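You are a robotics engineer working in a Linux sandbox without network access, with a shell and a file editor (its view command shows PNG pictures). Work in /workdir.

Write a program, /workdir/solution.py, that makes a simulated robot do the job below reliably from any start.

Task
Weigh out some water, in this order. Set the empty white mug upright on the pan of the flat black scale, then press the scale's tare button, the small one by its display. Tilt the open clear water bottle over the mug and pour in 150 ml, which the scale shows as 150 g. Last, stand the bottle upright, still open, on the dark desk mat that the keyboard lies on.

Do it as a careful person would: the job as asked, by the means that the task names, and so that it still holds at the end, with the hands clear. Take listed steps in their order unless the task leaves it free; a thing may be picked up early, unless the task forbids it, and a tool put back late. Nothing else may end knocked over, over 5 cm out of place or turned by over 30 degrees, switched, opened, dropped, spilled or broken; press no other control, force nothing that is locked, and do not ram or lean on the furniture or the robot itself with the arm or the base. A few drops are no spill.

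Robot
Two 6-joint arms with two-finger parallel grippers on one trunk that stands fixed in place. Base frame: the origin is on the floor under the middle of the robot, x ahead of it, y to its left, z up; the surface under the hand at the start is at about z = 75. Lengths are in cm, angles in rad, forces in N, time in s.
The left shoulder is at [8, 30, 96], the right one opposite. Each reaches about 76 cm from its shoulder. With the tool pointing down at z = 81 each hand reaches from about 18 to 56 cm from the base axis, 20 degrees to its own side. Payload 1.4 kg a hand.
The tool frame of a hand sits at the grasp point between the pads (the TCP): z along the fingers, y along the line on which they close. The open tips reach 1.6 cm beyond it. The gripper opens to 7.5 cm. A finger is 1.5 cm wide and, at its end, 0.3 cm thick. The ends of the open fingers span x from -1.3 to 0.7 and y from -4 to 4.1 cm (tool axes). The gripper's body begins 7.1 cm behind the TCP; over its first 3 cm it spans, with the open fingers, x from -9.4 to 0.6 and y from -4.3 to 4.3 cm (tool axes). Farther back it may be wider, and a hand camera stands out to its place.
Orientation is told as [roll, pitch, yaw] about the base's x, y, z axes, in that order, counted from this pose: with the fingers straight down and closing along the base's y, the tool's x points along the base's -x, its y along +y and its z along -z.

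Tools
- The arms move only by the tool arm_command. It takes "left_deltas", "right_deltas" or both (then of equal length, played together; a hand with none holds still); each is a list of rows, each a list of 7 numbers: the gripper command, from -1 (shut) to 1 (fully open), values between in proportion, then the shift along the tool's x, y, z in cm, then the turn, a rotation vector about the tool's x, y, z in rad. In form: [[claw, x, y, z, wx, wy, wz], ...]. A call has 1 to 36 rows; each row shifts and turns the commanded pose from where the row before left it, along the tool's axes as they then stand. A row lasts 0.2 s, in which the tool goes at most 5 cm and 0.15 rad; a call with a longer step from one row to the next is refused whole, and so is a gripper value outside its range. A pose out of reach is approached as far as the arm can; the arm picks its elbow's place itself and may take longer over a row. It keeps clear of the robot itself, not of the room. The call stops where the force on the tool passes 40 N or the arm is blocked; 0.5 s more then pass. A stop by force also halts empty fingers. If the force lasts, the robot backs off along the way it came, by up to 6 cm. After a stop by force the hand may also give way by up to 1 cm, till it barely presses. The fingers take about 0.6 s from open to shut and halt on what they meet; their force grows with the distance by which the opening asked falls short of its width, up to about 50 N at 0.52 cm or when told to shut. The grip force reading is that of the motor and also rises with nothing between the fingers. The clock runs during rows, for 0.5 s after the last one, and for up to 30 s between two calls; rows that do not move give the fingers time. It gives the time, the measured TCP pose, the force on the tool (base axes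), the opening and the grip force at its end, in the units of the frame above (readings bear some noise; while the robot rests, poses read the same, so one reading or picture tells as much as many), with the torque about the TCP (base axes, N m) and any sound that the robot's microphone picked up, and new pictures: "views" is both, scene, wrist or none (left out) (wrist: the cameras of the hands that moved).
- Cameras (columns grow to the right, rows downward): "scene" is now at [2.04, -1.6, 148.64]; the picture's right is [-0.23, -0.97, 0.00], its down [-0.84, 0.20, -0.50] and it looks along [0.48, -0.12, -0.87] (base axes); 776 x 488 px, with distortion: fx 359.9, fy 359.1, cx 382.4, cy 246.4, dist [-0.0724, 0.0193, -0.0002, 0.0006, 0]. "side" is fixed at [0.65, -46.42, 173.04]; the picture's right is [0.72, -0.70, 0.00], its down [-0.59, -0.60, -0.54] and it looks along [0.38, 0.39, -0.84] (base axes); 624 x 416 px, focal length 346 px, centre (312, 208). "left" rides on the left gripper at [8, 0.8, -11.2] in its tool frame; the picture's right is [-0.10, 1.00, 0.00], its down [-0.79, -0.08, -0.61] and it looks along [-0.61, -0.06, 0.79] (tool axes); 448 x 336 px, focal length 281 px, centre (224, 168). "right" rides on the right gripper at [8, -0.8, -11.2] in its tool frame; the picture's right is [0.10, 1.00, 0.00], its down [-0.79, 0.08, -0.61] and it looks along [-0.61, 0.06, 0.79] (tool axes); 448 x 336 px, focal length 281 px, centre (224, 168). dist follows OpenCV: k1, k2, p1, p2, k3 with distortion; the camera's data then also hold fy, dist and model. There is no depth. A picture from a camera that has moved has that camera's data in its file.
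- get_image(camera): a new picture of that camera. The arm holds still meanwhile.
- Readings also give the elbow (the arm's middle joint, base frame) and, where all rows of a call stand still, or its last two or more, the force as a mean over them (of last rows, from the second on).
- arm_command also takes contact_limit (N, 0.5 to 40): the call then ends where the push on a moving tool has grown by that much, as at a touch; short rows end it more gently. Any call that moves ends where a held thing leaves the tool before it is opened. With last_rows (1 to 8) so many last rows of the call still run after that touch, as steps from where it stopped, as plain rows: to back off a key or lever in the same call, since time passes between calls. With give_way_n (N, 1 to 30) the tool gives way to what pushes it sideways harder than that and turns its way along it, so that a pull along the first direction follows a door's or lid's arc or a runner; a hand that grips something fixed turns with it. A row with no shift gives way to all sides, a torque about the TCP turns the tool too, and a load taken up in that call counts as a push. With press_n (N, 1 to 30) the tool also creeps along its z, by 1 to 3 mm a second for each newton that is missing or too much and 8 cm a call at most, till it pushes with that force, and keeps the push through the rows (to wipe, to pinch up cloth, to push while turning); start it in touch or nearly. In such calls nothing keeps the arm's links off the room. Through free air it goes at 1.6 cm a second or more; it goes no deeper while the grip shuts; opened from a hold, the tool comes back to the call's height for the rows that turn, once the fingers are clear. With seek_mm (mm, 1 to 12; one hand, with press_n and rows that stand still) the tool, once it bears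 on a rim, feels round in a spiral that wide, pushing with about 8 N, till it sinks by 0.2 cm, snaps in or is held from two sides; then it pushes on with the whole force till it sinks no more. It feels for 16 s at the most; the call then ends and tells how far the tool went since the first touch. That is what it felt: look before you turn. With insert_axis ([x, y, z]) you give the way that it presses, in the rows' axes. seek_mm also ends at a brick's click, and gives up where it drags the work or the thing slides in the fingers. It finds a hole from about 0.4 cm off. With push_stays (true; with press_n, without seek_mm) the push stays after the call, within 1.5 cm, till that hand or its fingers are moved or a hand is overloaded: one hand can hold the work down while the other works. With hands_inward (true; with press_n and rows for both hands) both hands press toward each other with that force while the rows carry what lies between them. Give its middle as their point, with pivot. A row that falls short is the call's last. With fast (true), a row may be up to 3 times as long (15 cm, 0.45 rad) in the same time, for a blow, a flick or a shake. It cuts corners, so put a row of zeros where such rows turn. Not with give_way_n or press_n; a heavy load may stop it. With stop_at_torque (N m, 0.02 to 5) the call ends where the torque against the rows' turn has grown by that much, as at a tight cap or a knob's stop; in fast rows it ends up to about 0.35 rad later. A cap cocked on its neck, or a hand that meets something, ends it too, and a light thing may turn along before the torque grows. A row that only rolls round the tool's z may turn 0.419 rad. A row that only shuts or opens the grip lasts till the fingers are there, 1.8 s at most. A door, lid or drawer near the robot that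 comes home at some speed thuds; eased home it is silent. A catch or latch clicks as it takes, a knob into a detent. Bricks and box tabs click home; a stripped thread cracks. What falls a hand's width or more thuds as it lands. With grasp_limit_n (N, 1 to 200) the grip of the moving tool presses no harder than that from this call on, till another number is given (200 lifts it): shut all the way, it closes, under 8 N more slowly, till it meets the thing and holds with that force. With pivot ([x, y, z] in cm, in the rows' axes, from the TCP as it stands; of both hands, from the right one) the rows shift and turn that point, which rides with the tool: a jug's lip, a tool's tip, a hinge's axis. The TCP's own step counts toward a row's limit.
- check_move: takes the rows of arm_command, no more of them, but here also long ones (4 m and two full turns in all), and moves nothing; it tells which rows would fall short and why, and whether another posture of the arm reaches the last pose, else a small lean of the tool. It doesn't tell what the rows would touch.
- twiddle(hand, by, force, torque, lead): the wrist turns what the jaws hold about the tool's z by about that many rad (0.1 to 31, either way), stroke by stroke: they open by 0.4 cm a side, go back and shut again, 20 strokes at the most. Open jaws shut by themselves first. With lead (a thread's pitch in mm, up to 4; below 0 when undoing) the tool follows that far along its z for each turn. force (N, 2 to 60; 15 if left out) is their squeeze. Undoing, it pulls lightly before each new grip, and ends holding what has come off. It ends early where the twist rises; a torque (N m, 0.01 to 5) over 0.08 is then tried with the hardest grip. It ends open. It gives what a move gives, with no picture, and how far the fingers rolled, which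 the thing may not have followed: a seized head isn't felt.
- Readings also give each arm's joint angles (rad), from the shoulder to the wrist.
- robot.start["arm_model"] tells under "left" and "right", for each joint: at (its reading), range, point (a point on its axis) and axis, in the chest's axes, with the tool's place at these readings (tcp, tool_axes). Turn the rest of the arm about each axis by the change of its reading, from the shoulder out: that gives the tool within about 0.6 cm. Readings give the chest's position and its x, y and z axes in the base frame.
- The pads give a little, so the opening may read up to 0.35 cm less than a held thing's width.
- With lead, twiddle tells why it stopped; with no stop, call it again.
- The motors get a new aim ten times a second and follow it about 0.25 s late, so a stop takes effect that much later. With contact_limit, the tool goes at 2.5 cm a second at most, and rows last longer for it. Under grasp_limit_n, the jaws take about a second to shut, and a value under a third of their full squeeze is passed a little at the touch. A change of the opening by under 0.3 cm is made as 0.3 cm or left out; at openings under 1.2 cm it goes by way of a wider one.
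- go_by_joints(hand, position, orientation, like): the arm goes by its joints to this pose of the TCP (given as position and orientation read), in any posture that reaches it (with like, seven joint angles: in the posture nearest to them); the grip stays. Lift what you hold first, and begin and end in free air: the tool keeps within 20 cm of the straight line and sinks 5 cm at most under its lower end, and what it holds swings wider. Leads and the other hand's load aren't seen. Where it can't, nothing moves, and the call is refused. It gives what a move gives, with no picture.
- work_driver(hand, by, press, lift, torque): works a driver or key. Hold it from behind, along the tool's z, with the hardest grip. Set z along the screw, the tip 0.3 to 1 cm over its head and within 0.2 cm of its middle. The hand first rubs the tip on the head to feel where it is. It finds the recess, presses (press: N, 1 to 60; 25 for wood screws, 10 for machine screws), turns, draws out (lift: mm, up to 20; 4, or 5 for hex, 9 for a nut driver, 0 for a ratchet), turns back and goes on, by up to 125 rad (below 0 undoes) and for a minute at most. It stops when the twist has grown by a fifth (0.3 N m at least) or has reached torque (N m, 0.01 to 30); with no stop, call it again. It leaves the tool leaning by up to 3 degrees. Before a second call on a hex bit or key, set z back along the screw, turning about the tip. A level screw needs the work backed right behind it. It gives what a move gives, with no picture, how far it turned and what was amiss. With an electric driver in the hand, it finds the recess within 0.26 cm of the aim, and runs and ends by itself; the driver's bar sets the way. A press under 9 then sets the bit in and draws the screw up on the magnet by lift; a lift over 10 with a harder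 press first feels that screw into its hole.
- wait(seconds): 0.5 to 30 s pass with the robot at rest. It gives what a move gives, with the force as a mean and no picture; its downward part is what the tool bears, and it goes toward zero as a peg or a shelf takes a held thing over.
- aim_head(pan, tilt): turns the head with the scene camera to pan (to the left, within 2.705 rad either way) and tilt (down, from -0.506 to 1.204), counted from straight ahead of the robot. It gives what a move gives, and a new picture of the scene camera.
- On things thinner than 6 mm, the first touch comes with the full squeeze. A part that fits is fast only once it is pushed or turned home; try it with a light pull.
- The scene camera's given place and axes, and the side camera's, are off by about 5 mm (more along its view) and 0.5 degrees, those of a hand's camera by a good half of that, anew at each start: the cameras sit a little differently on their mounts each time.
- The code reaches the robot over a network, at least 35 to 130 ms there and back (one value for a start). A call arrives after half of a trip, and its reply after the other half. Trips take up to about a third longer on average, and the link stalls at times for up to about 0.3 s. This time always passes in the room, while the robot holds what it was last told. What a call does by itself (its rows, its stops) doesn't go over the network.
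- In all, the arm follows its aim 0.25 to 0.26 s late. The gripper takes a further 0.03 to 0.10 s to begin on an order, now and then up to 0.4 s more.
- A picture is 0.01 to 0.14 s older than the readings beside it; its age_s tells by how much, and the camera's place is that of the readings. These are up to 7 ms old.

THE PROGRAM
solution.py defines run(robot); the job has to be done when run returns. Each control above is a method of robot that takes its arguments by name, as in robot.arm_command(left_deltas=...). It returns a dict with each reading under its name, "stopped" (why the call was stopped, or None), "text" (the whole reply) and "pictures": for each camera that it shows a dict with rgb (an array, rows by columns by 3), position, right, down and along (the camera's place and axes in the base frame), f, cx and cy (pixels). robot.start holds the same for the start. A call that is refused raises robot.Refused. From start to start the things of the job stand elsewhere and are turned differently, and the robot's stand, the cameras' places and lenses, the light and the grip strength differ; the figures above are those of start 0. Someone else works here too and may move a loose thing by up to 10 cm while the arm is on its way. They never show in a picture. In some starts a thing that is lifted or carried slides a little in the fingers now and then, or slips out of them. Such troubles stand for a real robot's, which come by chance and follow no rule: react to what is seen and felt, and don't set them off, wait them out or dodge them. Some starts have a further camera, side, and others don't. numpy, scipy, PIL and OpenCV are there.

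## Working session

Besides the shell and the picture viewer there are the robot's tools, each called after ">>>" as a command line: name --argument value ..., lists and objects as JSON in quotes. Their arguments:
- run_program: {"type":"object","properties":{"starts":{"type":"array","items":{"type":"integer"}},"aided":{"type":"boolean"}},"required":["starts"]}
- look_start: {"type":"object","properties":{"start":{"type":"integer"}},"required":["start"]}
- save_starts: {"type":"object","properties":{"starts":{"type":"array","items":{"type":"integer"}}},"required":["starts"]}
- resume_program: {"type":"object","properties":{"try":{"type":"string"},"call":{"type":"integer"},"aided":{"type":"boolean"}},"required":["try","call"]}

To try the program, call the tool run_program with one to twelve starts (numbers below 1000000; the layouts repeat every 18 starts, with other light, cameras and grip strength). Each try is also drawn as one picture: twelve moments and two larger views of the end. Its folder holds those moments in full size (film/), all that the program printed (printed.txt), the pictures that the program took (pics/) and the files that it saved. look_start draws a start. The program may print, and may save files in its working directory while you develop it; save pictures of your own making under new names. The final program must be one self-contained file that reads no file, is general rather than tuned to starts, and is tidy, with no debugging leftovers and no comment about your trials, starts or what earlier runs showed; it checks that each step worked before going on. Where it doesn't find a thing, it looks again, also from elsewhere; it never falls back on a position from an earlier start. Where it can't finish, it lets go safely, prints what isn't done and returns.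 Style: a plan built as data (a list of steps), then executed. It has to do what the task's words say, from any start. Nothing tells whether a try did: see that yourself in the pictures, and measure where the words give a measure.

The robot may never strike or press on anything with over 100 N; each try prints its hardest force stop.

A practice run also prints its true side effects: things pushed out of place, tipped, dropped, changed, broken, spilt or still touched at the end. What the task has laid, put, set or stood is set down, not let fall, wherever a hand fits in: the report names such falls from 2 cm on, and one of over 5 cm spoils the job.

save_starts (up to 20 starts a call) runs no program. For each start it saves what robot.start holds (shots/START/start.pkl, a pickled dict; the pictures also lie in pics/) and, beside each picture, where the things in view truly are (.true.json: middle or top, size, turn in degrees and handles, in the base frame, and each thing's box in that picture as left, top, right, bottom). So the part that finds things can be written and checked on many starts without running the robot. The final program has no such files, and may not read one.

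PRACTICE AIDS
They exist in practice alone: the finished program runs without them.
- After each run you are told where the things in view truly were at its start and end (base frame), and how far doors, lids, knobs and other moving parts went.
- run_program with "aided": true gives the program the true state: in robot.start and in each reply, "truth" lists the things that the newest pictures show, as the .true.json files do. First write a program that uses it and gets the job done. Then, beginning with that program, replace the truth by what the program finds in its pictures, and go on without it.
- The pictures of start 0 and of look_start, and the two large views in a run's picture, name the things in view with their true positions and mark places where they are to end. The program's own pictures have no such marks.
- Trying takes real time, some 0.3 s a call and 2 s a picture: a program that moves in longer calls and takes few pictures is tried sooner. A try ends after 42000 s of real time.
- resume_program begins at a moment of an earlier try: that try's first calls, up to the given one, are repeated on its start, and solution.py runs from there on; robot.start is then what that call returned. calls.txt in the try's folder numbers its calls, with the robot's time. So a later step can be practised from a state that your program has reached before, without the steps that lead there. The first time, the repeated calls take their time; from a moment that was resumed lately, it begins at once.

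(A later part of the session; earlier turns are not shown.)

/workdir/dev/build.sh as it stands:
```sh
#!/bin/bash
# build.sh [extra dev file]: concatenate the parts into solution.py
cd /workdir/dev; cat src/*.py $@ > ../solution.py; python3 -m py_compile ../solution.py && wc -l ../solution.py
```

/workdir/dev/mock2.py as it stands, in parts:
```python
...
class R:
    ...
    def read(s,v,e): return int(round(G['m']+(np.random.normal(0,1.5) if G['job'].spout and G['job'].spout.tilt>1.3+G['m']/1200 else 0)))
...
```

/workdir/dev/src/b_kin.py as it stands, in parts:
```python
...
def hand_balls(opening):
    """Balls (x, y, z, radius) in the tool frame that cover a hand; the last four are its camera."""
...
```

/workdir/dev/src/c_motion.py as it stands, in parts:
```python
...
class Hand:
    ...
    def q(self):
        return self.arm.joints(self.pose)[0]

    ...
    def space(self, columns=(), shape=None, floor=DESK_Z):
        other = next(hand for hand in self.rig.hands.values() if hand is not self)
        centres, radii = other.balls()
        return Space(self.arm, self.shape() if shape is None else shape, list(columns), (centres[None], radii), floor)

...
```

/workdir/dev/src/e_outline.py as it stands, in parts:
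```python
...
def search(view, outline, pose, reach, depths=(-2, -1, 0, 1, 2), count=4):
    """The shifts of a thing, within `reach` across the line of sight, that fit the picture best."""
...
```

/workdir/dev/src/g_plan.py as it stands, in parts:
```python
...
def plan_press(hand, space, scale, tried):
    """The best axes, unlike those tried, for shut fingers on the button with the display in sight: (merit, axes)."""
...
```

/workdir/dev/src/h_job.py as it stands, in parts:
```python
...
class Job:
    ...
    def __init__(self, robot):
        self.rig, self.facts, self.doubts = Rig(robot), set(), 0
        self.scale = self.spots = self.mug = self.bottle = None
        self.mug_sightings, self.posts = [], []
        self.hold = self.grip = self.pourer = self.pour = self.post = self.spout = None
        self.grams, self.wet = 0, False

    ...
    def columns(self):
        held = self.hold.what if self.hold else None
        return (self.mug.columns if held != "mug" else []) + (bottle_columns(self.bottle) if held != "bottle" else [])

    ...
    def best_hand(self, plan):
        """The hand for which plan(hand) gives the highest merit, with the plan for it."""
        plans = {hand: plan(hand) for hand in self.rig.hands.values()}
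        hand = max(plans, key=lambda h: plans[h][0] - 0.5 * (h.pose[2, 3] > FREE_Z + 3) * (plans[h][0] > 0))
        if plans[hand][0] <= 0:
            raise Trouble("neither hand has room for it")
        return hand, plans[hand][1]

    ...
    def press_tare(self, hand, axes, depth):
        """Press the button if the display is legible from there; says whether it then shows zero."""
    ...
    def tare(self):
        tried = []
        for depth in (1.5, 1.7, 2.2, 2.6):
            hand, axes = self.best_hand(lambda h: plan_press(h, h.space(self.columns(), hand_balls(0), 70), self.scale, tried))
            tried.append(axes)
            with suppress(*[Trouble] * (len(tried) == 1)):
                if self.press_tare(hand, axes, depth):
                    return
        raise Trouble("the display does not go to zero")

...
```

```bash
cd /workdir/dev; python3 - <<'E'
p='src/h_job.py'; s=open(p).read()
s=s.replace('''        tried = []
        for depth in (1.5, 1.7, 2.2, 2.6):
            hand, axes = self.best_hand(lambda h: plan_press(h, h.space(self.columns(), hand_balls(0), 70), self.scale, tried))
            tried.append(axes)
            with suppress(*[Trouble] * (len(tried) == 1)):
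                if self.press_tare(hand, axes, depth):
                    return
''','''        for depth in (1.5, 1.7, 2.2, 2.6):
            hand, axes = self.best_hand(lambda h: plan_press(
                h, h.space(self.columns(), hand_balls(0), 70), self.scale, self.presses[-3:]))
            self.presses.append(axes)
            if self.press_tare(hand, axes, depth):
                return
''').replace("self.mug_sightings, self.posts = [], []","self.mug_sightings, self.presses, self.posts = [], [], []")
open(p,'w').write(s)
E
./build.sh devtools.py; python3 mock2.py 1 10
cat > brief.py <<'E'
import sys,re,glob
for d in sorted(sum([glob.glob(f'/workdir/runs/{r}*/') for r in sys.argv[1:]],[])):
    L=open(d+'log.txt').read().split('\n'); q={}
    for l in L:
        m=re.search(r'locate (\w+)_outline q (\S+)',l)
        if m: q.setdefault(m[1],[]).append(float(m[2]))
    ev=[f"{l.split()[1][:3]}{l.split()[-1]}" for l in L if l.startswith('    find_')]
    print(d.split('/')[-2],' '.join(f'{k} {min(v):.2f}/{sorted(v)[len(v)//2]:.2f}' for k,v in q.items()),'|',' '.join(ev[:12]),'| None',sum('READ None' in l for l in L))
    for k,l in enumerate(L):
        if l.startswith('TROUBLE'): print('    ',L[k-1][:110],'\n      ',l[28:140])
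        elif 'stopped' in l or 'TEXT' in l and 'click' not in l: print('    ',l[:60],'..',l[l.find('stopped') if 'stopped' in l else 60:][:110])
E
```

```text
1865 ../solution.py
1 Done; the scale shows 151 g.
   calls 175 pics 64 t 154 cpu 5 g 150.7
10 Done; the scale shows 150 g.
   calls 175 pics 62 t 172 cpu 4 g 150.4
```

>>> run_program --starts '[0,2,3,5,6,10]' --aided true

```text
start 0: the program ran to its end; ended at 315 s after 257 calls; force stops 0; side effects: water broken; picture: runs/010_start0/film.png
truly, at the start (base frame, cm): mug middle [49.5, -43.3, 79.7], turned -69.0 degrees; parts scale pan top [49.8, -11.0, 76.8], turned -90.0 degrees; parts scale tare button middle [39.4, -16.5, 76.9], slid to -0.0 (shut 0.0, open 0.2); water bottle middle [34.9, 13.0, 85.6], turned -118.0 degrees; desk mat middle [70.9, 26.5, 75.1], turned -93.0 degrees; lid middle [40.0, 25.0, 75.6], turned -90.0 degrees; space bar middle [67.4, 35.8, 76.2], slid to -0.0 (shut 0.0, open 0.2); left Shift key middle [63.3, 45.7, 76.3], slid to -0.0 (shut 0.0, open 0.2); V key middle [67.9, 38.3, 76.4], slid to -0.0 (shut 0.0, open 0.2); B key middle [68.9, 36.7, 76.4], slid to -0.0 (shut 0.0, open 0.2); N key middle [69.9, 35.2, 76.4], slid to -0.0 (shut 0.0, open 0.2); F key middle [68.9, 40.1, 76.6], slid to -0.0 (shut 0.0, open 0.2); Alt Gr key middle [70.5, 30.8, 76.2], slid to -0.0 (shut 0.0, open 0.2); G key middle [69.9, 38.5, 76.6], slid to -0.0 (shut 0.0, open 0.2); M key middle [70.9, 33.6, 76.4], slid to -0.0 (shut 0.0, open 0.2); H key middle [70.9, 36.9, 76.6], slid to -0.0 (shut 0.0, open 0.2)
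truly, at the end (base frame, cm): mug middle [50.7, -14.0, 81.5], turned -73.0 degrees; parts scale pan top [49.8, -11.0, 76.8], turned -90.0 degrees; parts scale tare button middle [39.4, -16.5, 76.9], slid to -0.0 (shut 0.0, open 0.2); water bottle middle [64.7, 16.4, 85.9], turned -118.0 degrees; desk mat middle [70.9, 26.5, 75.1], turned -93.0 degrees
truly, parts that move: parts scale tare button slides from 0 (shut) to 2 (open) mm: -0 at the start, -0 to 2 on the way, -0 at the end; space bar slides from 0 (shut) to 2 (open) mm: -0 at the start, -0 to -0 on the way, -0 at the end; left Shift key slides from 0 (shut) to 2 (open) mm: -0 at the start, -0 to -0 on the way, -0 at the end; V key slides from 0 (shut) to 2 (open) mm: -0 at the start, -0 to -0 on the way, -0 at the end; B key slides from 0 (shut) to 2 (open) mm: -0 at the start, -0 to -0 on the way, -0 at the end; N key slides from 0 (shut) to 2 (open) mm: -0 at the start, -0 to -0 on the way, -0 at the end; F key slides from 0 (shut) to 2 (open) mm: -0 at the start, -0 to -0 on the way, -0 at the end; Alt Gr key slides from 0 (shut) to 2 (open) mm: -0 at the start, -0 to -0 on the way, -0 at the end
Could not pick up the mug: the hand's camera does not see the mug where it should be.
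Could not pour in 150 g: the bottle's mouth does not show over the mug.
Done; the scale shows 152 g.

start 2: the program ran to its end; ended at 190 s after 182 calls; force stops 0; side effects: water broken; picture: runs/010_start2/film.png
truly, at the start (base frame, cm): mug middle [36.2, -27.8, 79.7], turned -82.0 degrees; parts scale pan top [44.8, -1.0, 76.8], turned -90.0 degrees; parts scale tare button middle [34.4, -6.5, 76.9], slid to -0.0 (shut 0.0, open 0.2); water bottle middle [34.7, 13.6, 85.6], turned 134.0 degrees; desk mat middle [65.9, 36.5, 75.1], turned -93.0 degrees; lid middle [35.0, 35.0, 75.6], turned -90.0 degrees; space bar middle [62.4, 45.8, 76.2], slid to -0.0 (shut 0.0, open 0.2); Alt Gr key middle [65.5, 40.8, 76.2], slid to -0.0 (shut 0.0, open 0.2); right Ctrl key middle [66.7, 39.0, 76.2], slid to -0.0 (shut 0.0, open 0.2); left arrow key middle [67.3, 37.2, 76.2], slid to -0.0 (shut 0.0, open 0.2); Alt key middle [59.4, 50.6, 76.2], slid to -0.0 (shut 0.0, open 0.2); down arrow key middle [68.2, 35.6, 76.2], slid to -0.0 (shut 0.0, open 0.2); Menu key middle [58.4, 52.2, 76.1], slid to -0.0 (shut 0.0, open 0.2); parts scale middle [43.0, -1.0, 75.9], turned -90.0 degrees; N key middle [64.9, 45.2, 76.4], slid to -0.0 (shut 0.0, open 0.2); B key middle [63.9, 46.7, 76.4], slid to -0.0 (shut 0.0, open 0.2)
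truly, at the end (base frame, cm): mug middle [43.8, -3.3, 81.5], turned -90.0 degrees; parts scale pan top [44.8, -1.0, 76.8], turned -90.0 degrees; parts scale tare button middle [34.4, -6.5, 76.9], slid to -0.0 (shut 0.0, open 0.2); water bottle middle [59.7, 25.6, 85.9], turned 134.0 degrees; desk mat middle [65.9, 36.5, 75.1], turned -93.0 degrees
truly, parts that move: parts scale tare button slides from 0 (shut) to 2 (open) mm: -0 at the start, -0 to 2 on the way, -0 at the end; space bar slides from 0 (shut) to 2 (open) mm: -0 at the start, -0 to -0 on the way, -0 at the end; Alt Gr key slides from 0 (shut) to 2 (open) mm: -0 at the start, -0 to -0 on the way, -0 at the end; right Ctrl key slides from 0 (shut) to 2 (open) mm: -0 at the start, -0 to -0 on the way, -0 at the end; left arrow key slides from 0 (shut) to 2 (open) mm: -0 at the start, -0 to -0 on the way, -0 at the end; Alt key slides from 0 (shut) to 2 (open) mm: -0 at the start, -0 to -0 on the way, -0 at the end; down arrow key slides from 0 (shut) to 2 (open) mm: -0 at the start, -0 to -0 on the way, -0 at the end; Menu key slides from 0 (shut) to 2 (open) mm: -0 at the start, -0 to -0 on the way, -0 at the end
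Done; the scale shows 149 g.

start 3: the program ran to its end; ended at 193 s after 170 calls; force stops 0; side effects: none; picture: runs/010_start3/film.png
truly, at the start (base frame, cm): mug middle [46.4, -31.2, 79.7], turned -120.0 degrees; parts scale pan top [54.8, -1.0, 76.8], turned -90.0 degrees; parts scale tare button middle [44.4, -6.5, 76.9], slid to -0.0 (shut 0.0, open 0.2); water bottle middle [38.9, 27.2, 85.6], turned 48.0 degrees; desk mat middle [75.9, 36.5, 75.1], turned -93.0 degrees; lid middle [45.0, 35.0, 75.6], turned -90.0 degrees; space bar middle [72.4, 45.8, 76.2], slid to -0.0 (shut 0.0, open 0.2); Alt Gr key middle [75.5, 40.8, 76.2], slid to -0.0 (shut 0.0, open 0.2); Alt key middle [69.4, 50.6, 76.2], slid to -0.0 (shut 0.0, open 0.2); right Ctrl key middle [76.7, 39.0, 76.2], slid to -0.0 (shut 0.0, open 0.2); left arrow key middle [77.3, 37.2, 76.2], slid to -0.0 (shut 0.0, open 0.2); Menu key middle [68.4, 52.2, 76.1], slid to -0.0 (shut 0.0, open 0.2); down arrow key middle [78.2, 35.6, 76.2], slid to -0.0 (shut 0.0, open 0.2); N key middle [74.9, 45.2, 76.4], slid to -0.0 (shut 0.0, open 0.2); B key middle [73.9, 46.7, 76.4], slid to -0.0 (shut 0.0, open 0.2); M key middle [75.9, 43.6, 76.4], slid to -0.0 (shut 0.0, open 0.2)
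truly, at the end (base frame, cm): mug middle [54.7, -3.8, 81.5], turned -82.0 degrees; parts scale pan top [54.8, -1.0, 76.8], turned -90.0 degrees; parts scale tare button middle [44.4, -6.5, 76.9], slid to -0.0 (shut 0.0, open 0.2); water bottle middle [70.8, 25.4, 85.9], turned 44.0 degrees; desk mat middle [75.9, 36.5, 75.1], turned -93.0 degrees
truly, parts that move: parts scale tare button slides from 0 (shut) to 2 (open) mm: -0 at the start, -0 to 2 on the way, -0 at the end; space bar slides from 0 (shut) to 2 (open) mm: -0 at the start, -0 to -0 on the way, -0 at the end; Alt Gr key slides from 0 (shut) to 2 (open) mm: -0 at the start, -0 to -0 on the way, -0 at the end; Alt key slides from 0 (shut) to 2 (open) mm: -0 at the start, -0 to -0 on the way, -0 at the end; right Ctrl key slides from 0 (shut) to 2 (open) mm: -0 at the start, -0 to -0 on the way, -0 at the end; left arrow key slides from 0 (shut) to 2 (open) mm: -0 at the start, -0 to -0 on the way, -0 at the end; Menu key slides from 0 (shut) to 2 (open) mm: -0 at the start, -0 to -0 on the way, -0 at the end; down arrow key slides from 0 (shut) to 2 (open) mm: -0 at the start, -0 to -0 on the way, -0 at the end
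Done; the scale shows 148 g.

start 5: the program ran to its end; ended at 202 s after 173 calls; force stops 0; side effects: none; picture: runs/010_start5/film.png
truly, at the start (base frame, cm): mug middle [53.1, -20.6, 79.7], turned 57.0 degrees; parts scale pan top [49.8, -1.0, 76.8], turned -90.0 degrees; parts scale tare button middle [39.4, -6.5, 76.9], slid to -0.0 (shut 0.0, open 0.2); water bottle middle [45.5, 21.2, 85.6], turned 2.0 degrees; desk mat middle [70.9, 36.5, 75.1], turned -93.0 degrees; lid middle [40.0, 35.0, 75.6], turned -90.0 degrees; parts scale middle [48.0, -1.0, 75.9], turned -90.0 degrees; space bar middle [67.4, 45.8, 76.2], slid to -0.0 (shut 0.0, open 0.2); Alt key middle [64.4, 50.6, 76.2], slid to -0.0 (shut 0.0, open 0.2); Menu key middle [63.4, 52.2, 76.1], slid to -0.0 (shut 0.0, open 0.2); Alt Gr key middle [70.5, 40.8, 76.2], slid to -0.0 (shut 0.0, open 0.2); FN key middle [62.4, 53.8, 76.1], slid to -0.0 (shut 0.0, open 0.2); right Ctrl key middle [71.7, 39.0, 76.2], slid to -0.0 (shut 0.0, open 0.2); left Ctrl key middle [61.3, 55.6, 76.1], slid to -0.0 (shut 0.0, open 0.2); V key middle [67.9, 48.3, 76.4], slid to -0.0 (shut 0.0, open 0.2); B key middle [68.9, 46.7, 76.4], slid to -0.0 (shut 0.0, open 0.2)
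truly, at the end (base frame, cm): mug middle [52.2, -0.2, 81.5], turned 9.0 degrees; parts scale pan top [49.8, -1.0, 76.8], turned -90.0 degrees; parts scale tare button middle [39.4, -6.5, 76.9], slid to -0.0 (shut 0.0, open 0.2); water bottle middle [64.4, 25.6, 85.9], turned 4.0 degrees; desk mat middle [70.9, 36.5, 75.1], turned -93.0 degrees
truly, parts that move: parts scale tare button slides from 0 (shut) to 2 (open) mm: -0 at the start, -0 to 2 on the way, -0 at the end; space bar slides from 0 (shut) to 2 (open) mm: -0 at the start, -0 to -0 on the way, -0 at the end; Alt key slides from 0 (shut) to 2 (open) mm: -0 at the start, -0 to -0 on the way, -0 at the end; Menu key slides from 0 (shut) to 2 (open) mm: -0 at the start, -0 to -0 on the way, -0 at the end; Alt Gr key slides from 0 (shut) to 2 (open) mm: -0 at the start, -0 to -0 on the way, -0 at the end; FN key slides from 0 (shut) to 2 (open) mm: -0 at the start, -0 to -0 on the way, -0 at the end; right Ctrl key slides from 0 (shut) to 2 (open) mm: -0 at the start, -0 to -0 on the way, -0 at the end; left Ctrl key slides from 0 (shut) to 2 (open) mm: -0 at the start, -0 to -0 on the way, -0 at the end
Done; the scale shows 148 g.

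start 6: the program ran to its end; ended at 222 s after 213 calls; force stops 0; side effects: none; picture: runs/010_start6/film.png
truly, at the start (base frame, cm): mug middle [59.1, -30.7, 79.7], turned -4.0 degrees; parts scale pan top [54.8, -11.0, 76.8], turned -90.0 degrees; parts scale tare button middle [44.4, -16.5, 76.9], slid to -0.0 (shut 0.0, open 0.2); water bottle middle [40.4, 11.4, 85.6], turned -86.0 degrees; desk mat middle [75.9, 26.5, 75.1], turned -93.0 degrees; lid middle [45.0, 25.0, 75.6], turned -90.0 degrees; parts scale middle [53.0, -11.0, 75.9], turned -90.0 degrees; left Ctrl key middle [66.3, 45.6, 76.1], slid to -0.0 (shut 0.0, open 0.2); FN key middle [67.4, 43.8, 76.1], slid to -0.0 (shut 0.0, open 0.2); Menu key middle [68.4, 42.2, 76.1], slid to -0.0 (shut 0.0, open 0.2); Alt key middle [69.4, 40.6, 76.2], slid to -0.0 (shut 0.0, open 0.2); left Shift key middle [68.3, 45.7, 76.3], slid to -0.0 (shut 0.0, open 0.2); Z key middle [69.9, 43.1, 76.4], slid to -0.0 (shut 0.0, open 0.2); space bar middle [72.4, 35.8, 76.2], slid to -0.0 (shut 0.0, open 0.2); X key middle [70.9, 41.5, 76.4], slid to -0.0 (shut 0.0, open 0.2); C key middle [71.9, 39.9, 76.4], slid to -0.0 (shut 0.0, open 0.2)
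truly, at the end (base frame, cm): mug middle [57.0, -11.3, 81.5], turned -8.0 degrees; parts scale pan top [54.8, -11.0, 76.8], turned -90.0 degrees; parts scale tare button middle [44.4, -16.5, 76.9], slid to -0.0 (shut 0.0, open 0.2); water bottle middle [68.7, 15.2, 85.9], turned -75.0 degrees; desk mat middle [75.9, 26.5, 75.1], turned -93.0 degrees
truly, parts that move: parts scale tare button slides from 0 (shut) to 2 (open) mm: -0 at the start, -0 to 2 on the way, -0 at the end; left Ctrl key slides from 0 (shut) to 2 (open) mm: -0 at the start, -0 to -0 on the way, -0 at the end; FN key slides from 0 (shut) to 2 (open) mm: -0 at the start, -0 to -0 on the way, -0 at the end; Menu key slides from 0 (shut) to 2 (open) mm: -0 at the start, -0 to -0 on the way, -0 at the end; Alt key slides from 0 (shut) to 2 (open) mm: -0 at the start, -0 to -0 on the way, -0 at the end; left Shift key slides from 0 (shut) to 2 (open) mm: -0 at the start, -0 to -0 on the way, -0 at the end; Z key slides from 0 (shut) to 2 (open) mm: -0 at the start, -0 to -0 on the way, -0 at the end; space bar slides from 0 (shut) to 2 (open) mm: -0 at the start, -0 to -0 on the way, -0 at the end
Done; the scale shows 153 g.

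start 10: the program ran to its end; ended at 212 s after 171 calls; force stops 0; side effects: none; picture: runs/010_start10/film.png
truly, at the start (base frame, cm): mug middle [52.9, 8.7, 79.7], turned 123.0 degrees; parts scale pan top [39.5, 31.0, 76.8], turned -45.0 degrees; parts scale tare button middle [36.0, 19.7, 76.9], slid to -0.0 (shut 0.0, open 0.2); water bottle middle [17.0, 51.0, 85.6], turned 156.0 degrees; desk mat middle [27.8, 72.4, 75.1], turned -48.0 degrees; parts scale middle [38.2, 29.7, 75.9], turned -45.0 degrees; memory card middle [44.5, 51.3, 75.1], turned -5.0 degrees; memory card middle [47.7, 55.3, 75.1], turned -63.0 degrees; blue backup stick middle [55.7, 53.9, 75.4], turned 65.0 degrees; spare drive middle [52.2, 59.3, 75.1], turned -21.0 degrees; orange rescue stick middle [59.7, 56.5, 75.4], turned 30.0 degrees; brass spacer middle [54.2, 63.4, 75.3], turned 115.0 degrees; brass spacer middle [56.9, 62.9, 75.3], turned 60.0 degrees; lid middle [7.1, 49.5, 75.6], turned -45.0 degrees; brass spacer middle [56.6, 65.3, 75.3], turned -25.0 degrees; brass spacer middle [59.9, 63.9, 75.3], turned 17.0 degrees
truly, at the end (base frame, cm): mug middle [39.6, 33.1, 81.5], turned 88.0 degrees; parts scale pan top [39.5, 31.0, 76.8], turned -45.0 degrees; parts scale tare button middle [36.0, 19.7, 76.9], slid to -0.0 (shut 0.0, open 0.2); water bottle middle [30.2, 60.3, 85.9], turned 152.0 degrees; desk mat middle [27.8, 72.4, 75.1], turned -48.0 degrees; lid middle [7.1, 49.5, 75.6], turned -45.0 degrees
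truly, parts that move: parts scale tare button slides from 0 (shut) to 2 (open) mm: -0 at the start, -0 to 2 on the way, -0 at the end; top pedestal drawer slides from 0 (shut) to 455 (open) mm: 0 at the start, 0 to 0 on the way, 0 at the end; Alt key slides from 0 (shut) to 2 (open) mm: -0 at the start, -0 to -0 on the way, -0 at the end; space bar slides from 0 (shut) to 2 (open) mm: -0 at the start, -0 to -0 on the way, -0 at the end; FN key slides from 0 (shut) to 2 (open) mm: -0 at the start, -0 to -0 on the way, -0 at the end; left Ctrl key slides from 0 (shut) to 2 (open) mm: -0 at the start, -0 to -0 on the way, -0 at the end; C key slides from 0 (shut) to 2 (open) mm: -0 at the start, -0 to -0 on the way, -0 at the end; V key slides from 0 (shut) to 2 (open) mm: -0 at the start, -0 to -0 on the way, -0 at the end
Could not bring a camera over the display: no place is found from which the display and the mug show.
Done; the scale shows 149 g.
```

```bash
cd /workdir/dev; ls; ls ../runs | tail -30; wc -l src/*.py; python3 brief.py 010_start0 010_start2 | head -120
```

```text
brief.py
build.sh
devtools.py
exp1.py
exp2.py
exp3.py
fits.py
geo.py
lib.py
m1.png
m2.png
m3.png
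mock.py
mock2.py
mont.py
ocr.pkl
pourlog.py
show.py
src
summ.py
t1.py
t10.py
t11.py
t12.py
t13.py
t14.py
t15.py
t16.py
t17.py
t18.py
t19.py
t2.py
t20.py
t3.py
t4.py
t5.py
t6.py
t7.py
t8.py
t9.py
002_start10
004_start1
005_start4
006_start1
007_start1
008_start1
009_start1
009_start4
010_start0
010_start10
010_start2
010_start3
010_start5
010_start6
  109 src/a_head.py
  139 src/b_kin.py
  235 src/c_motion.py
   70 src/d_view.py
  165 src/e_outline.py
  168 src/f_find.py
   85 src/f_read.py
  258 src/g_plan.py
  583 src/h_job.py
 1812 total
010_start0 mug 0.15/0.71 panel 0.86/0.99 bottle 0.55/0.59 ring 0.05/0.20 | dis1.0 mat1.19 mat1.21 bot1.92 mug0.95 dis1.03 mat1.17 mat1.18 bot1.95 mug1.21 dis0.46 bot1.95 | None 1
     #8    locate mug_outline q 0.15 at [ 47.84 -46.26  72.12] d [-0.51 -4.51 -2.88] rot [ 1.3  1.1 -0.1] 
       the hand's camera does not see the mug where it should be
        TEXT ['heard: crack'] .. 
     #91    locate ring_outline q 0.24 at [61.26  2.92 83.  ] d [-0.38  2.16 -1.54] rot [-1.2 -0.3  0.1] 
       the bottle's mouth does not show over the mug
010_start2 mug 0.74/0.81 panel 0.78/0.99 bottle 0.52/0.72 ring 0.00/0.31 | dis1.6 mat1.37 mat1.42 bot1.99 mug1.65 dis0.17 bot1.99 | None 1
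        TEXT ['heard: crack'] .. 
```

```bash
cd /workdir/dev; cat src/a_head.py src/c_motion.py
```

```text
"""Weigh out 150 g of water: mug onto the scale, tare, pour, bottle onto the desk mat.

Lengths are in cm and angles in rad.  Poses are 4 x 4 matrices in the robot's base frame.
"""
import itertools
from collections.abc import Callable
from contextlib import suppress
from dataclasses import dataclass, field
from functools import cache, cached_property

import cv2
import numpy as np
from scipy import ndimage
from scipy.interpolate import CubicSpline
from scipy.spatial.transform import Rotation

TARGET_G = 150
HANDS = ("left", "right")
UP = np.array([0.0, 0.0, 1.0])

# Sizes of the things of the job.
DESK_Z = 75.0
MUG_R, MUG_H = 3.9, 9.5
BOTTLE_R, BOTTLE_H = 3.2, 21.3
BOTTLE_SIDE = ((0, 13.6, 19.3, BOTTLE_H), (BOTTLE_R, BOTTLE_R, 1.3, 1.3))     # heights and radii
LABEL = (6.0, 10.8)                         # lower and upper edge of the bottle's label
RING_R, RING_H = 1.5, 19.9                  # the yellow ring round its neck
SCALE_H = 1.8
MAT_SIZE, MAT_H = (32.2, 43.0), 0.3
DISPLAY, DISPLAY_SIZE = np.array([-10.4, 0, 0]), (2.55, 6.2)     # from the middle of the pan
BUTTON, LOGO = np.array([-10.4, -5.5, 0.3]), np.array([7.2, 0, 0])


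class Trouble(Exception):
    """A step did not work."""


# ---------------------------------------------------------------- geometry

def unit(v):
    v = np.asarray(v, float)
    return v / np.linalg.norm(v, axis=-1, keepdims=True)


def wrap(angle):
    return (angle + np.pi) % (2 * np.pi) - np.pi


def heading(angle):
    return np.array([np.cos(angle), np.sin(angle), 0.0])


def bearing(v):
    return np.arctan2(v[1], v[0])


def at_height(p, z):
    return np.array([p[0], p[1], z], float)


def turn(rotvec):
    return Rotation.from_rotvec(rotvec).as_matrix()


def frame(axes=None, origin=(0, 0, 0)):
    pose = np.eye(4)
    if axes is not None:
        pose[:3, :3] = axes
    pose[:3, 3] = origin
    return pose


def apply(pose, points):
    return np.asarray(points, float) @ pose[:3, :3].T + pose[:3, 3]


def shifted(pose, shift):
    return frame(origin=shift) @ pose


def level(pose, z=None):
    """The pose set upright, at height z if that is given."""
    return frame(turn(bearing(pose[:3, 0]) * UP), at_height(pose[:3, 3], pose[2, 3] if z is None else z))


def tool_axes(yaw, dip):
    """Fingers that point to `yaw`, `dip` below the horizon, and close level."""
    z = np.cos(dip) * heading(yaw) - np.sin(dip) * UP
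    y = heading(yaw + np.pi / 2)
    return np.column_stack([np.cross(y, z), y, z])


def tool_pose(axes, point, target):
    """The pose with these axes that has `point` (tool frame) at `target`."""
    return frame(axes, np.asarray(target, float) - axes @ np.asarray(point, float))


def difference(a, b):
    """Shift and rotation vector that lead from pose a to pose b, in a's axes."""
    step = np.linalg.inv(a) @ b
    return step[:3, 3], Rotation.from_matrix(step[:3, :3]).as_rotvec()


def between(a, b, cm=1.5, rad=0.08):
    """Poses on the straight way from a (left out) to b."""
    shift, rot = difference(a, b)
    n = max(1, int(np.ceil(max(np.linalg.norm(shift) / cm, np.linalg.norm(rot) / rad))))
    return [a @ frame(turn(rot * k / n), shift * k / n) for k in range(1, n + 1)]


# ---------------------------------------------------------------- paths

MIN_SLACK = 0.06
FREE_Z = DESK_Z + BOTTLE_H + 0.7            # nothing within reach stands higher


def joint_line(a, b, step=0.05):
    return np.linspace(a, b, 2 + int(np.abs(b - a).max() / step))


def find_path(start, goal, passable, sample, tries=600):
    """Corners of a way between two points of a search space, by two trees that grow together."""
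    if passable(start, goal):
        return [start, goal]
    rng = np.random.default_rng(0)
    trees = [[(start, None)], [(goal, None)]]

    def grow(tree, point, reach):
        near = min(range(len(tree)), key=lambda i: np.linalg.norm(tree[i][0] - point))
        origin = tree[near][0]
        point = origin + (point - origin) * min(1, reach / (np.linalg.norm(point - origin) + 1e-9))
        if not passable(origin, point):
            return False
        tree.append((point, near))
        return True

    def branch(tree):
        points, index = [], len(tree) - 1
        while index is not None:
            point, index = tree[index]
            points.append(point)
        return points

    for k in range(tries):
        one, other = trees[k % 2], trees[1 - k % 2]
        if grow(one, sample(rng), rng.uniform(0.2, 1.0)) and grow(other, one[-1][0], np.inf):
            corners = branch(trees[0])[::-1] + branch(trees[1])[1:]
            for _ in range(30):
                fine = np.concatenate([np.linspace(a, b, 4)[:-1] for a, b in zip(corners, corners[1:])] + [[goal]])
                i, j = np.sort(rng.choice(len(fine), 2, replace=False))
                if i // 3 < (j - 1) // 3 and passable(fine[i], fine[j]):
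                    corners = corners[:(i + 2) // 3] + [fine[i], fine[j]] + corners[j // 3 + 1:]
            return corners
    return None


def plan_way(space, start, goal, to_joints, sample, margin):
    """Joint angles along a free way.  Near its ends it may be as tight as the ends are."""
    ends = to_joints(np.array([start, goal]))
    tight, stiff = space.clearance(ends) - 0.3, space.arm.slack(ends) - 0.02
    if not np.isfinite(ends).all():
        return None

    def passable(a, b):
        points = joint_line(a, b)
        away = np.linalg.norm(points[:, None] - np.array([start, goal]), axis=-1)
        q = to_joints(points)
        return bool((space.arm.slack(q) >= np.minimum(MIN_SLACK, (stiff + 0.3 * away).min(1))).all()
                    and (space.clearance(q) >= np.minimum(margin, (tight + 4 * away).min(1))).all())

    corners = find_path(start, goal, passable, sample)
    if corners is None:
        return None
    return to_joints(np.concatenate([joint_line(a, b) for a, b in zip(corners, corners[1:])]))


# ---------------------------------------------------------------- the robot

class Hand:
    """One arm with its gripper and camera."""

    def __init__(self, rig, name):
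        self.rig, self.name = rig, name
        self.arm = Kinematics(rig.reading["arm_model"][name], np.array(rig.reading["chest position"]))
        self.opening = 7.5          # the opening last asked for
        self.camera = np.linalg.inv(self.pose) @ View(rig.reading["pictures"][name]).pose
        self.load = None            # balls of what it holds, in the tool frame

    def read(self, what):
        return np.array(self.rig.reading[f"{self.name}_{what}"])

    @property
    def pose(self):
        axes = Rotation.from_euler("xyz", self.read("orientation")).as_matrix() @ np.diag([-1.0, 1, -1])
        return frame(axes, self.read("position"))

    @property
    def q(self):
        return self.arm.joints(self.pose)[0]

    @property
    def width(self):
        return float(self.read("gripper_width"))

    def shape(self, opening=None):
        balls = hand_balls(self.width if opening is None else opening)
        return balls if self.load is None else np.vstack([balls, self.load])

    def balls(self, shape=None):
        centres, radii = self.arm.balls(self.q, self.shape() if shape is None else shape)
        return centres[0], radii

    def space(self, columns=(), shape=None, floor=DESK_Z):
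        other = next(hand for hand in self.rig.hands.values() if hand is not self)
        centres, radii = other.balls()
        return Space(self.arm, self.shape() if shape is None else shape, list(columns), (centres[None], radii), floor)

    def send(self, steps, **options):
        """Play (shift, rotation vector) steps; tells whether they ran to their end."""
        claw = float(np.clip(self.opening / 3.75 - 1, -1, 1))
        rows = [[claw, *map(float, shift), *map(float, rot)] for shift, rot in steps]
        for k in range(0, len(rows), 36):
            if self.rig.call("arm_command", **{f"{self.name}_deltas": rows[k:k + 36]}, **options)["stopped"]:
                return False
        return True

    def grip(self, opening, **options):
        self.opening = opening
        self.send([(np.zeros(3), np.zeros(3))] * 2, **options)

    def follow(self, poses, speed=1.0, **options):
        """Go through these poses, easing in and out; speed 1 is 15 cm or 0.6 rad a second."""
        poses = [self.pose, *poses]
        steps = [difference(a, b) for a, b in zip(poses, poses[1:])]
        cost = [max(np.linalg.norm(s) / 3.0, np.linalg.norm(r) / 0.12, 1e-6) / speed for s, r in steps]
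        marks = np.concatenate([[0], np.cumsum(cost)])
        n = int(np.ceil(marks[-1] + min(2.0, marks[-1])))
        pace = np.minimum(np.minimum(np.arange(1, n + 1), np.arange(n, 0, -1)), 3)
        aims = [poses[0]]
        for mark in np.cumsum(pace) / pace.sum() * marks[-1]:
            k = min(np.searchsorted(marks, mark) - 1, len(steps) - 1)
            part = (mark - marks[k]) / cost[k]
            aims.append(poses[k] @ frame(turn(steps[k][1] * part), steps[k][0] * part))
        return self.send([difference(a, b) for a, b in zip(aims, aims[1:])], **options)

    def settle(self, goal, within=0.25):
        """Make up for the sag and friction of the joints."""
        for _ in range(3):
            shift, rot = difference(self.pose, goal)
            if np.linalg.norm(shift) < within and np.linalg.norm(rot) < within / 10:
                return
            if np.linalg.norm(shift) > 4 or not self.follow([goal], 0.5):
                raise Trouble(f"the {self.name} hand did not get where it should")

    def move(self, poses, speed=1.0, within=0.6):
        if not self.follow(poses, speed):
            raise Trouble(f"the {self.name} hand was stopped: {self.rig.reading['stopped']}")
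        self.settle(poses[-1], within)

    def line(self, goal, speed=0.6, within=0.25):
        self.move(between(self.pose, goal), speed, within)

    def travel(self, goal, space, within=0.6):
        """Take the empty hand to a pose round whatever stands in the way."""
        start, end = self.q, self.arm.joints(goal)[0]
        low = np.maximum(np.minimum(start, end) - 0.8, self.arm.low)
        high = np.minimum(np.maximum(start, end) + 0.8, self.arm.high)
        for margin in (4.0, 2.5, 1.5):
            way = plan_way(space, start, end, lambda q: q, lambda rng: rng.uniform(low, high), margin)
            if way is not None:
                return self.move(list(self.arm.poses(way)), 1.0, within)
        raise Trouble(f"the {self.name} hand finds no free way")

    def carry(self, goal, space, speed, margin=1.5):
        """Take the load to a pose without tipping it: the hand only shifts and turns about the vertical."""
        here = self.pose
        spin = wrap(bearing(goal[:3, 1]) - bearing(here[:3, 1]))
        start, end = np.append(here[:3, 3] / 20, 0), np.append(goal[:3, 3] / 20, spin)

        def poses(points):
            result = np.tile(np.eye(4), (len(points), 1, 1))
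            result[:, :3, :3], result[:, :3, 3] = turn(points[:, 3:] * UP) @ here[:3, :3], points[:, :3] * 20
            return result

        for rise in (0.0, 0.25):
            low, high = np.minimum(start, end) - (0.7, 0.7, 0, 0.7), np.maximum(start, end) + (0.7, 0.7, rise, 0.7)
            way = plan_way(space, start, end, lambda p: self.arm.joints(poses(p)), lambda rng: rng.uniform(low, high), margin)
            if way is not None:
                return self.move([*self.arm.poses(way[:-1]), goal], speed, 0.4)
        raise Trouble(f"the {self.name} hand finds no free way for its load")

    def lower(self, rest):
        """Bring the load down, to about `rest`, till the hand no longer sinks when it is asked to."""
        aim = shifted(rest, -0.3 * UP)
        for _ in range(5):
            before = self.pose[2, 3]
            if not self.follow(between(self.pose, aim), 0.25, contact_limit=22) or before - self.pose[2, 3] < 0.4:
                return
            aim = frame(rest[:3, :3], at_height(rest[:3, 3], self.pose[2, 3] - 1.1))

    def rise(self):
        """Draw the hand straight up over all that stands, leaning it outward only as far as the wrist needs."""
        here = self.pose
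        centres, radii = self.balls()
        top = here[2, 3] + FREE_Z + 1.5 - (centres[:, 2] - radii)[LINK_BALLS:].min()
        out = unit(at_height(here[:3, 3] - self.arm.base, 0))
        poses = []
        for z in np.arange(here[2, 3] + 1, top + 0.5):
            leans = [frame(turn(np.cross(out, UP) * a) @ here[:3, :3], at_height(here[:3, 3], z) + 6 * a * out)
                     for a in np.arange(0, 1, 0.02)]
            poses.append(leans[int(np.argmax(self.arm.slack(self.arm.joints(leans)) > 0.1))])
        if poses:
            self.move(poses, 0.7, 1.0)


class Rig:
    """The robot with its latest readings."""

    def __init__(self, robot):
        self.robot, self.reading = robot, dict(robot.start)
        self.room_cameras = [name for name in ("scene", "side") if name in robot.start["pictures"]]
        self.hands = {name: Hand(self, name) for name in HANDS}

    def call(self, tool, **arguments):
        try:
            reply = getattr(self.robot, tool)(**arguments)
        except self.robot.Refused as refusal:
            raise Trouble(f"{tool} was refused: {refusal}") from refusal
        self.reading.update(reply)
        return reply

    def wait(self, seconds):
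        self.call("wait", seconds=seconds)

    def balls(self):
        return np.vstack([np.column_stack(hand.balls(hand_balls(hand.width))) for hand in self.hands.values()])

    def look(self, camera):
        picture = self.call("get_image", camera=camera)["pictures"][camera]
        return View(picture, self.balls(), 13 if camera in HANDS else 5)

    def look_round(self):
        return [self.look(camera) for camera in self.room_cameras]
```

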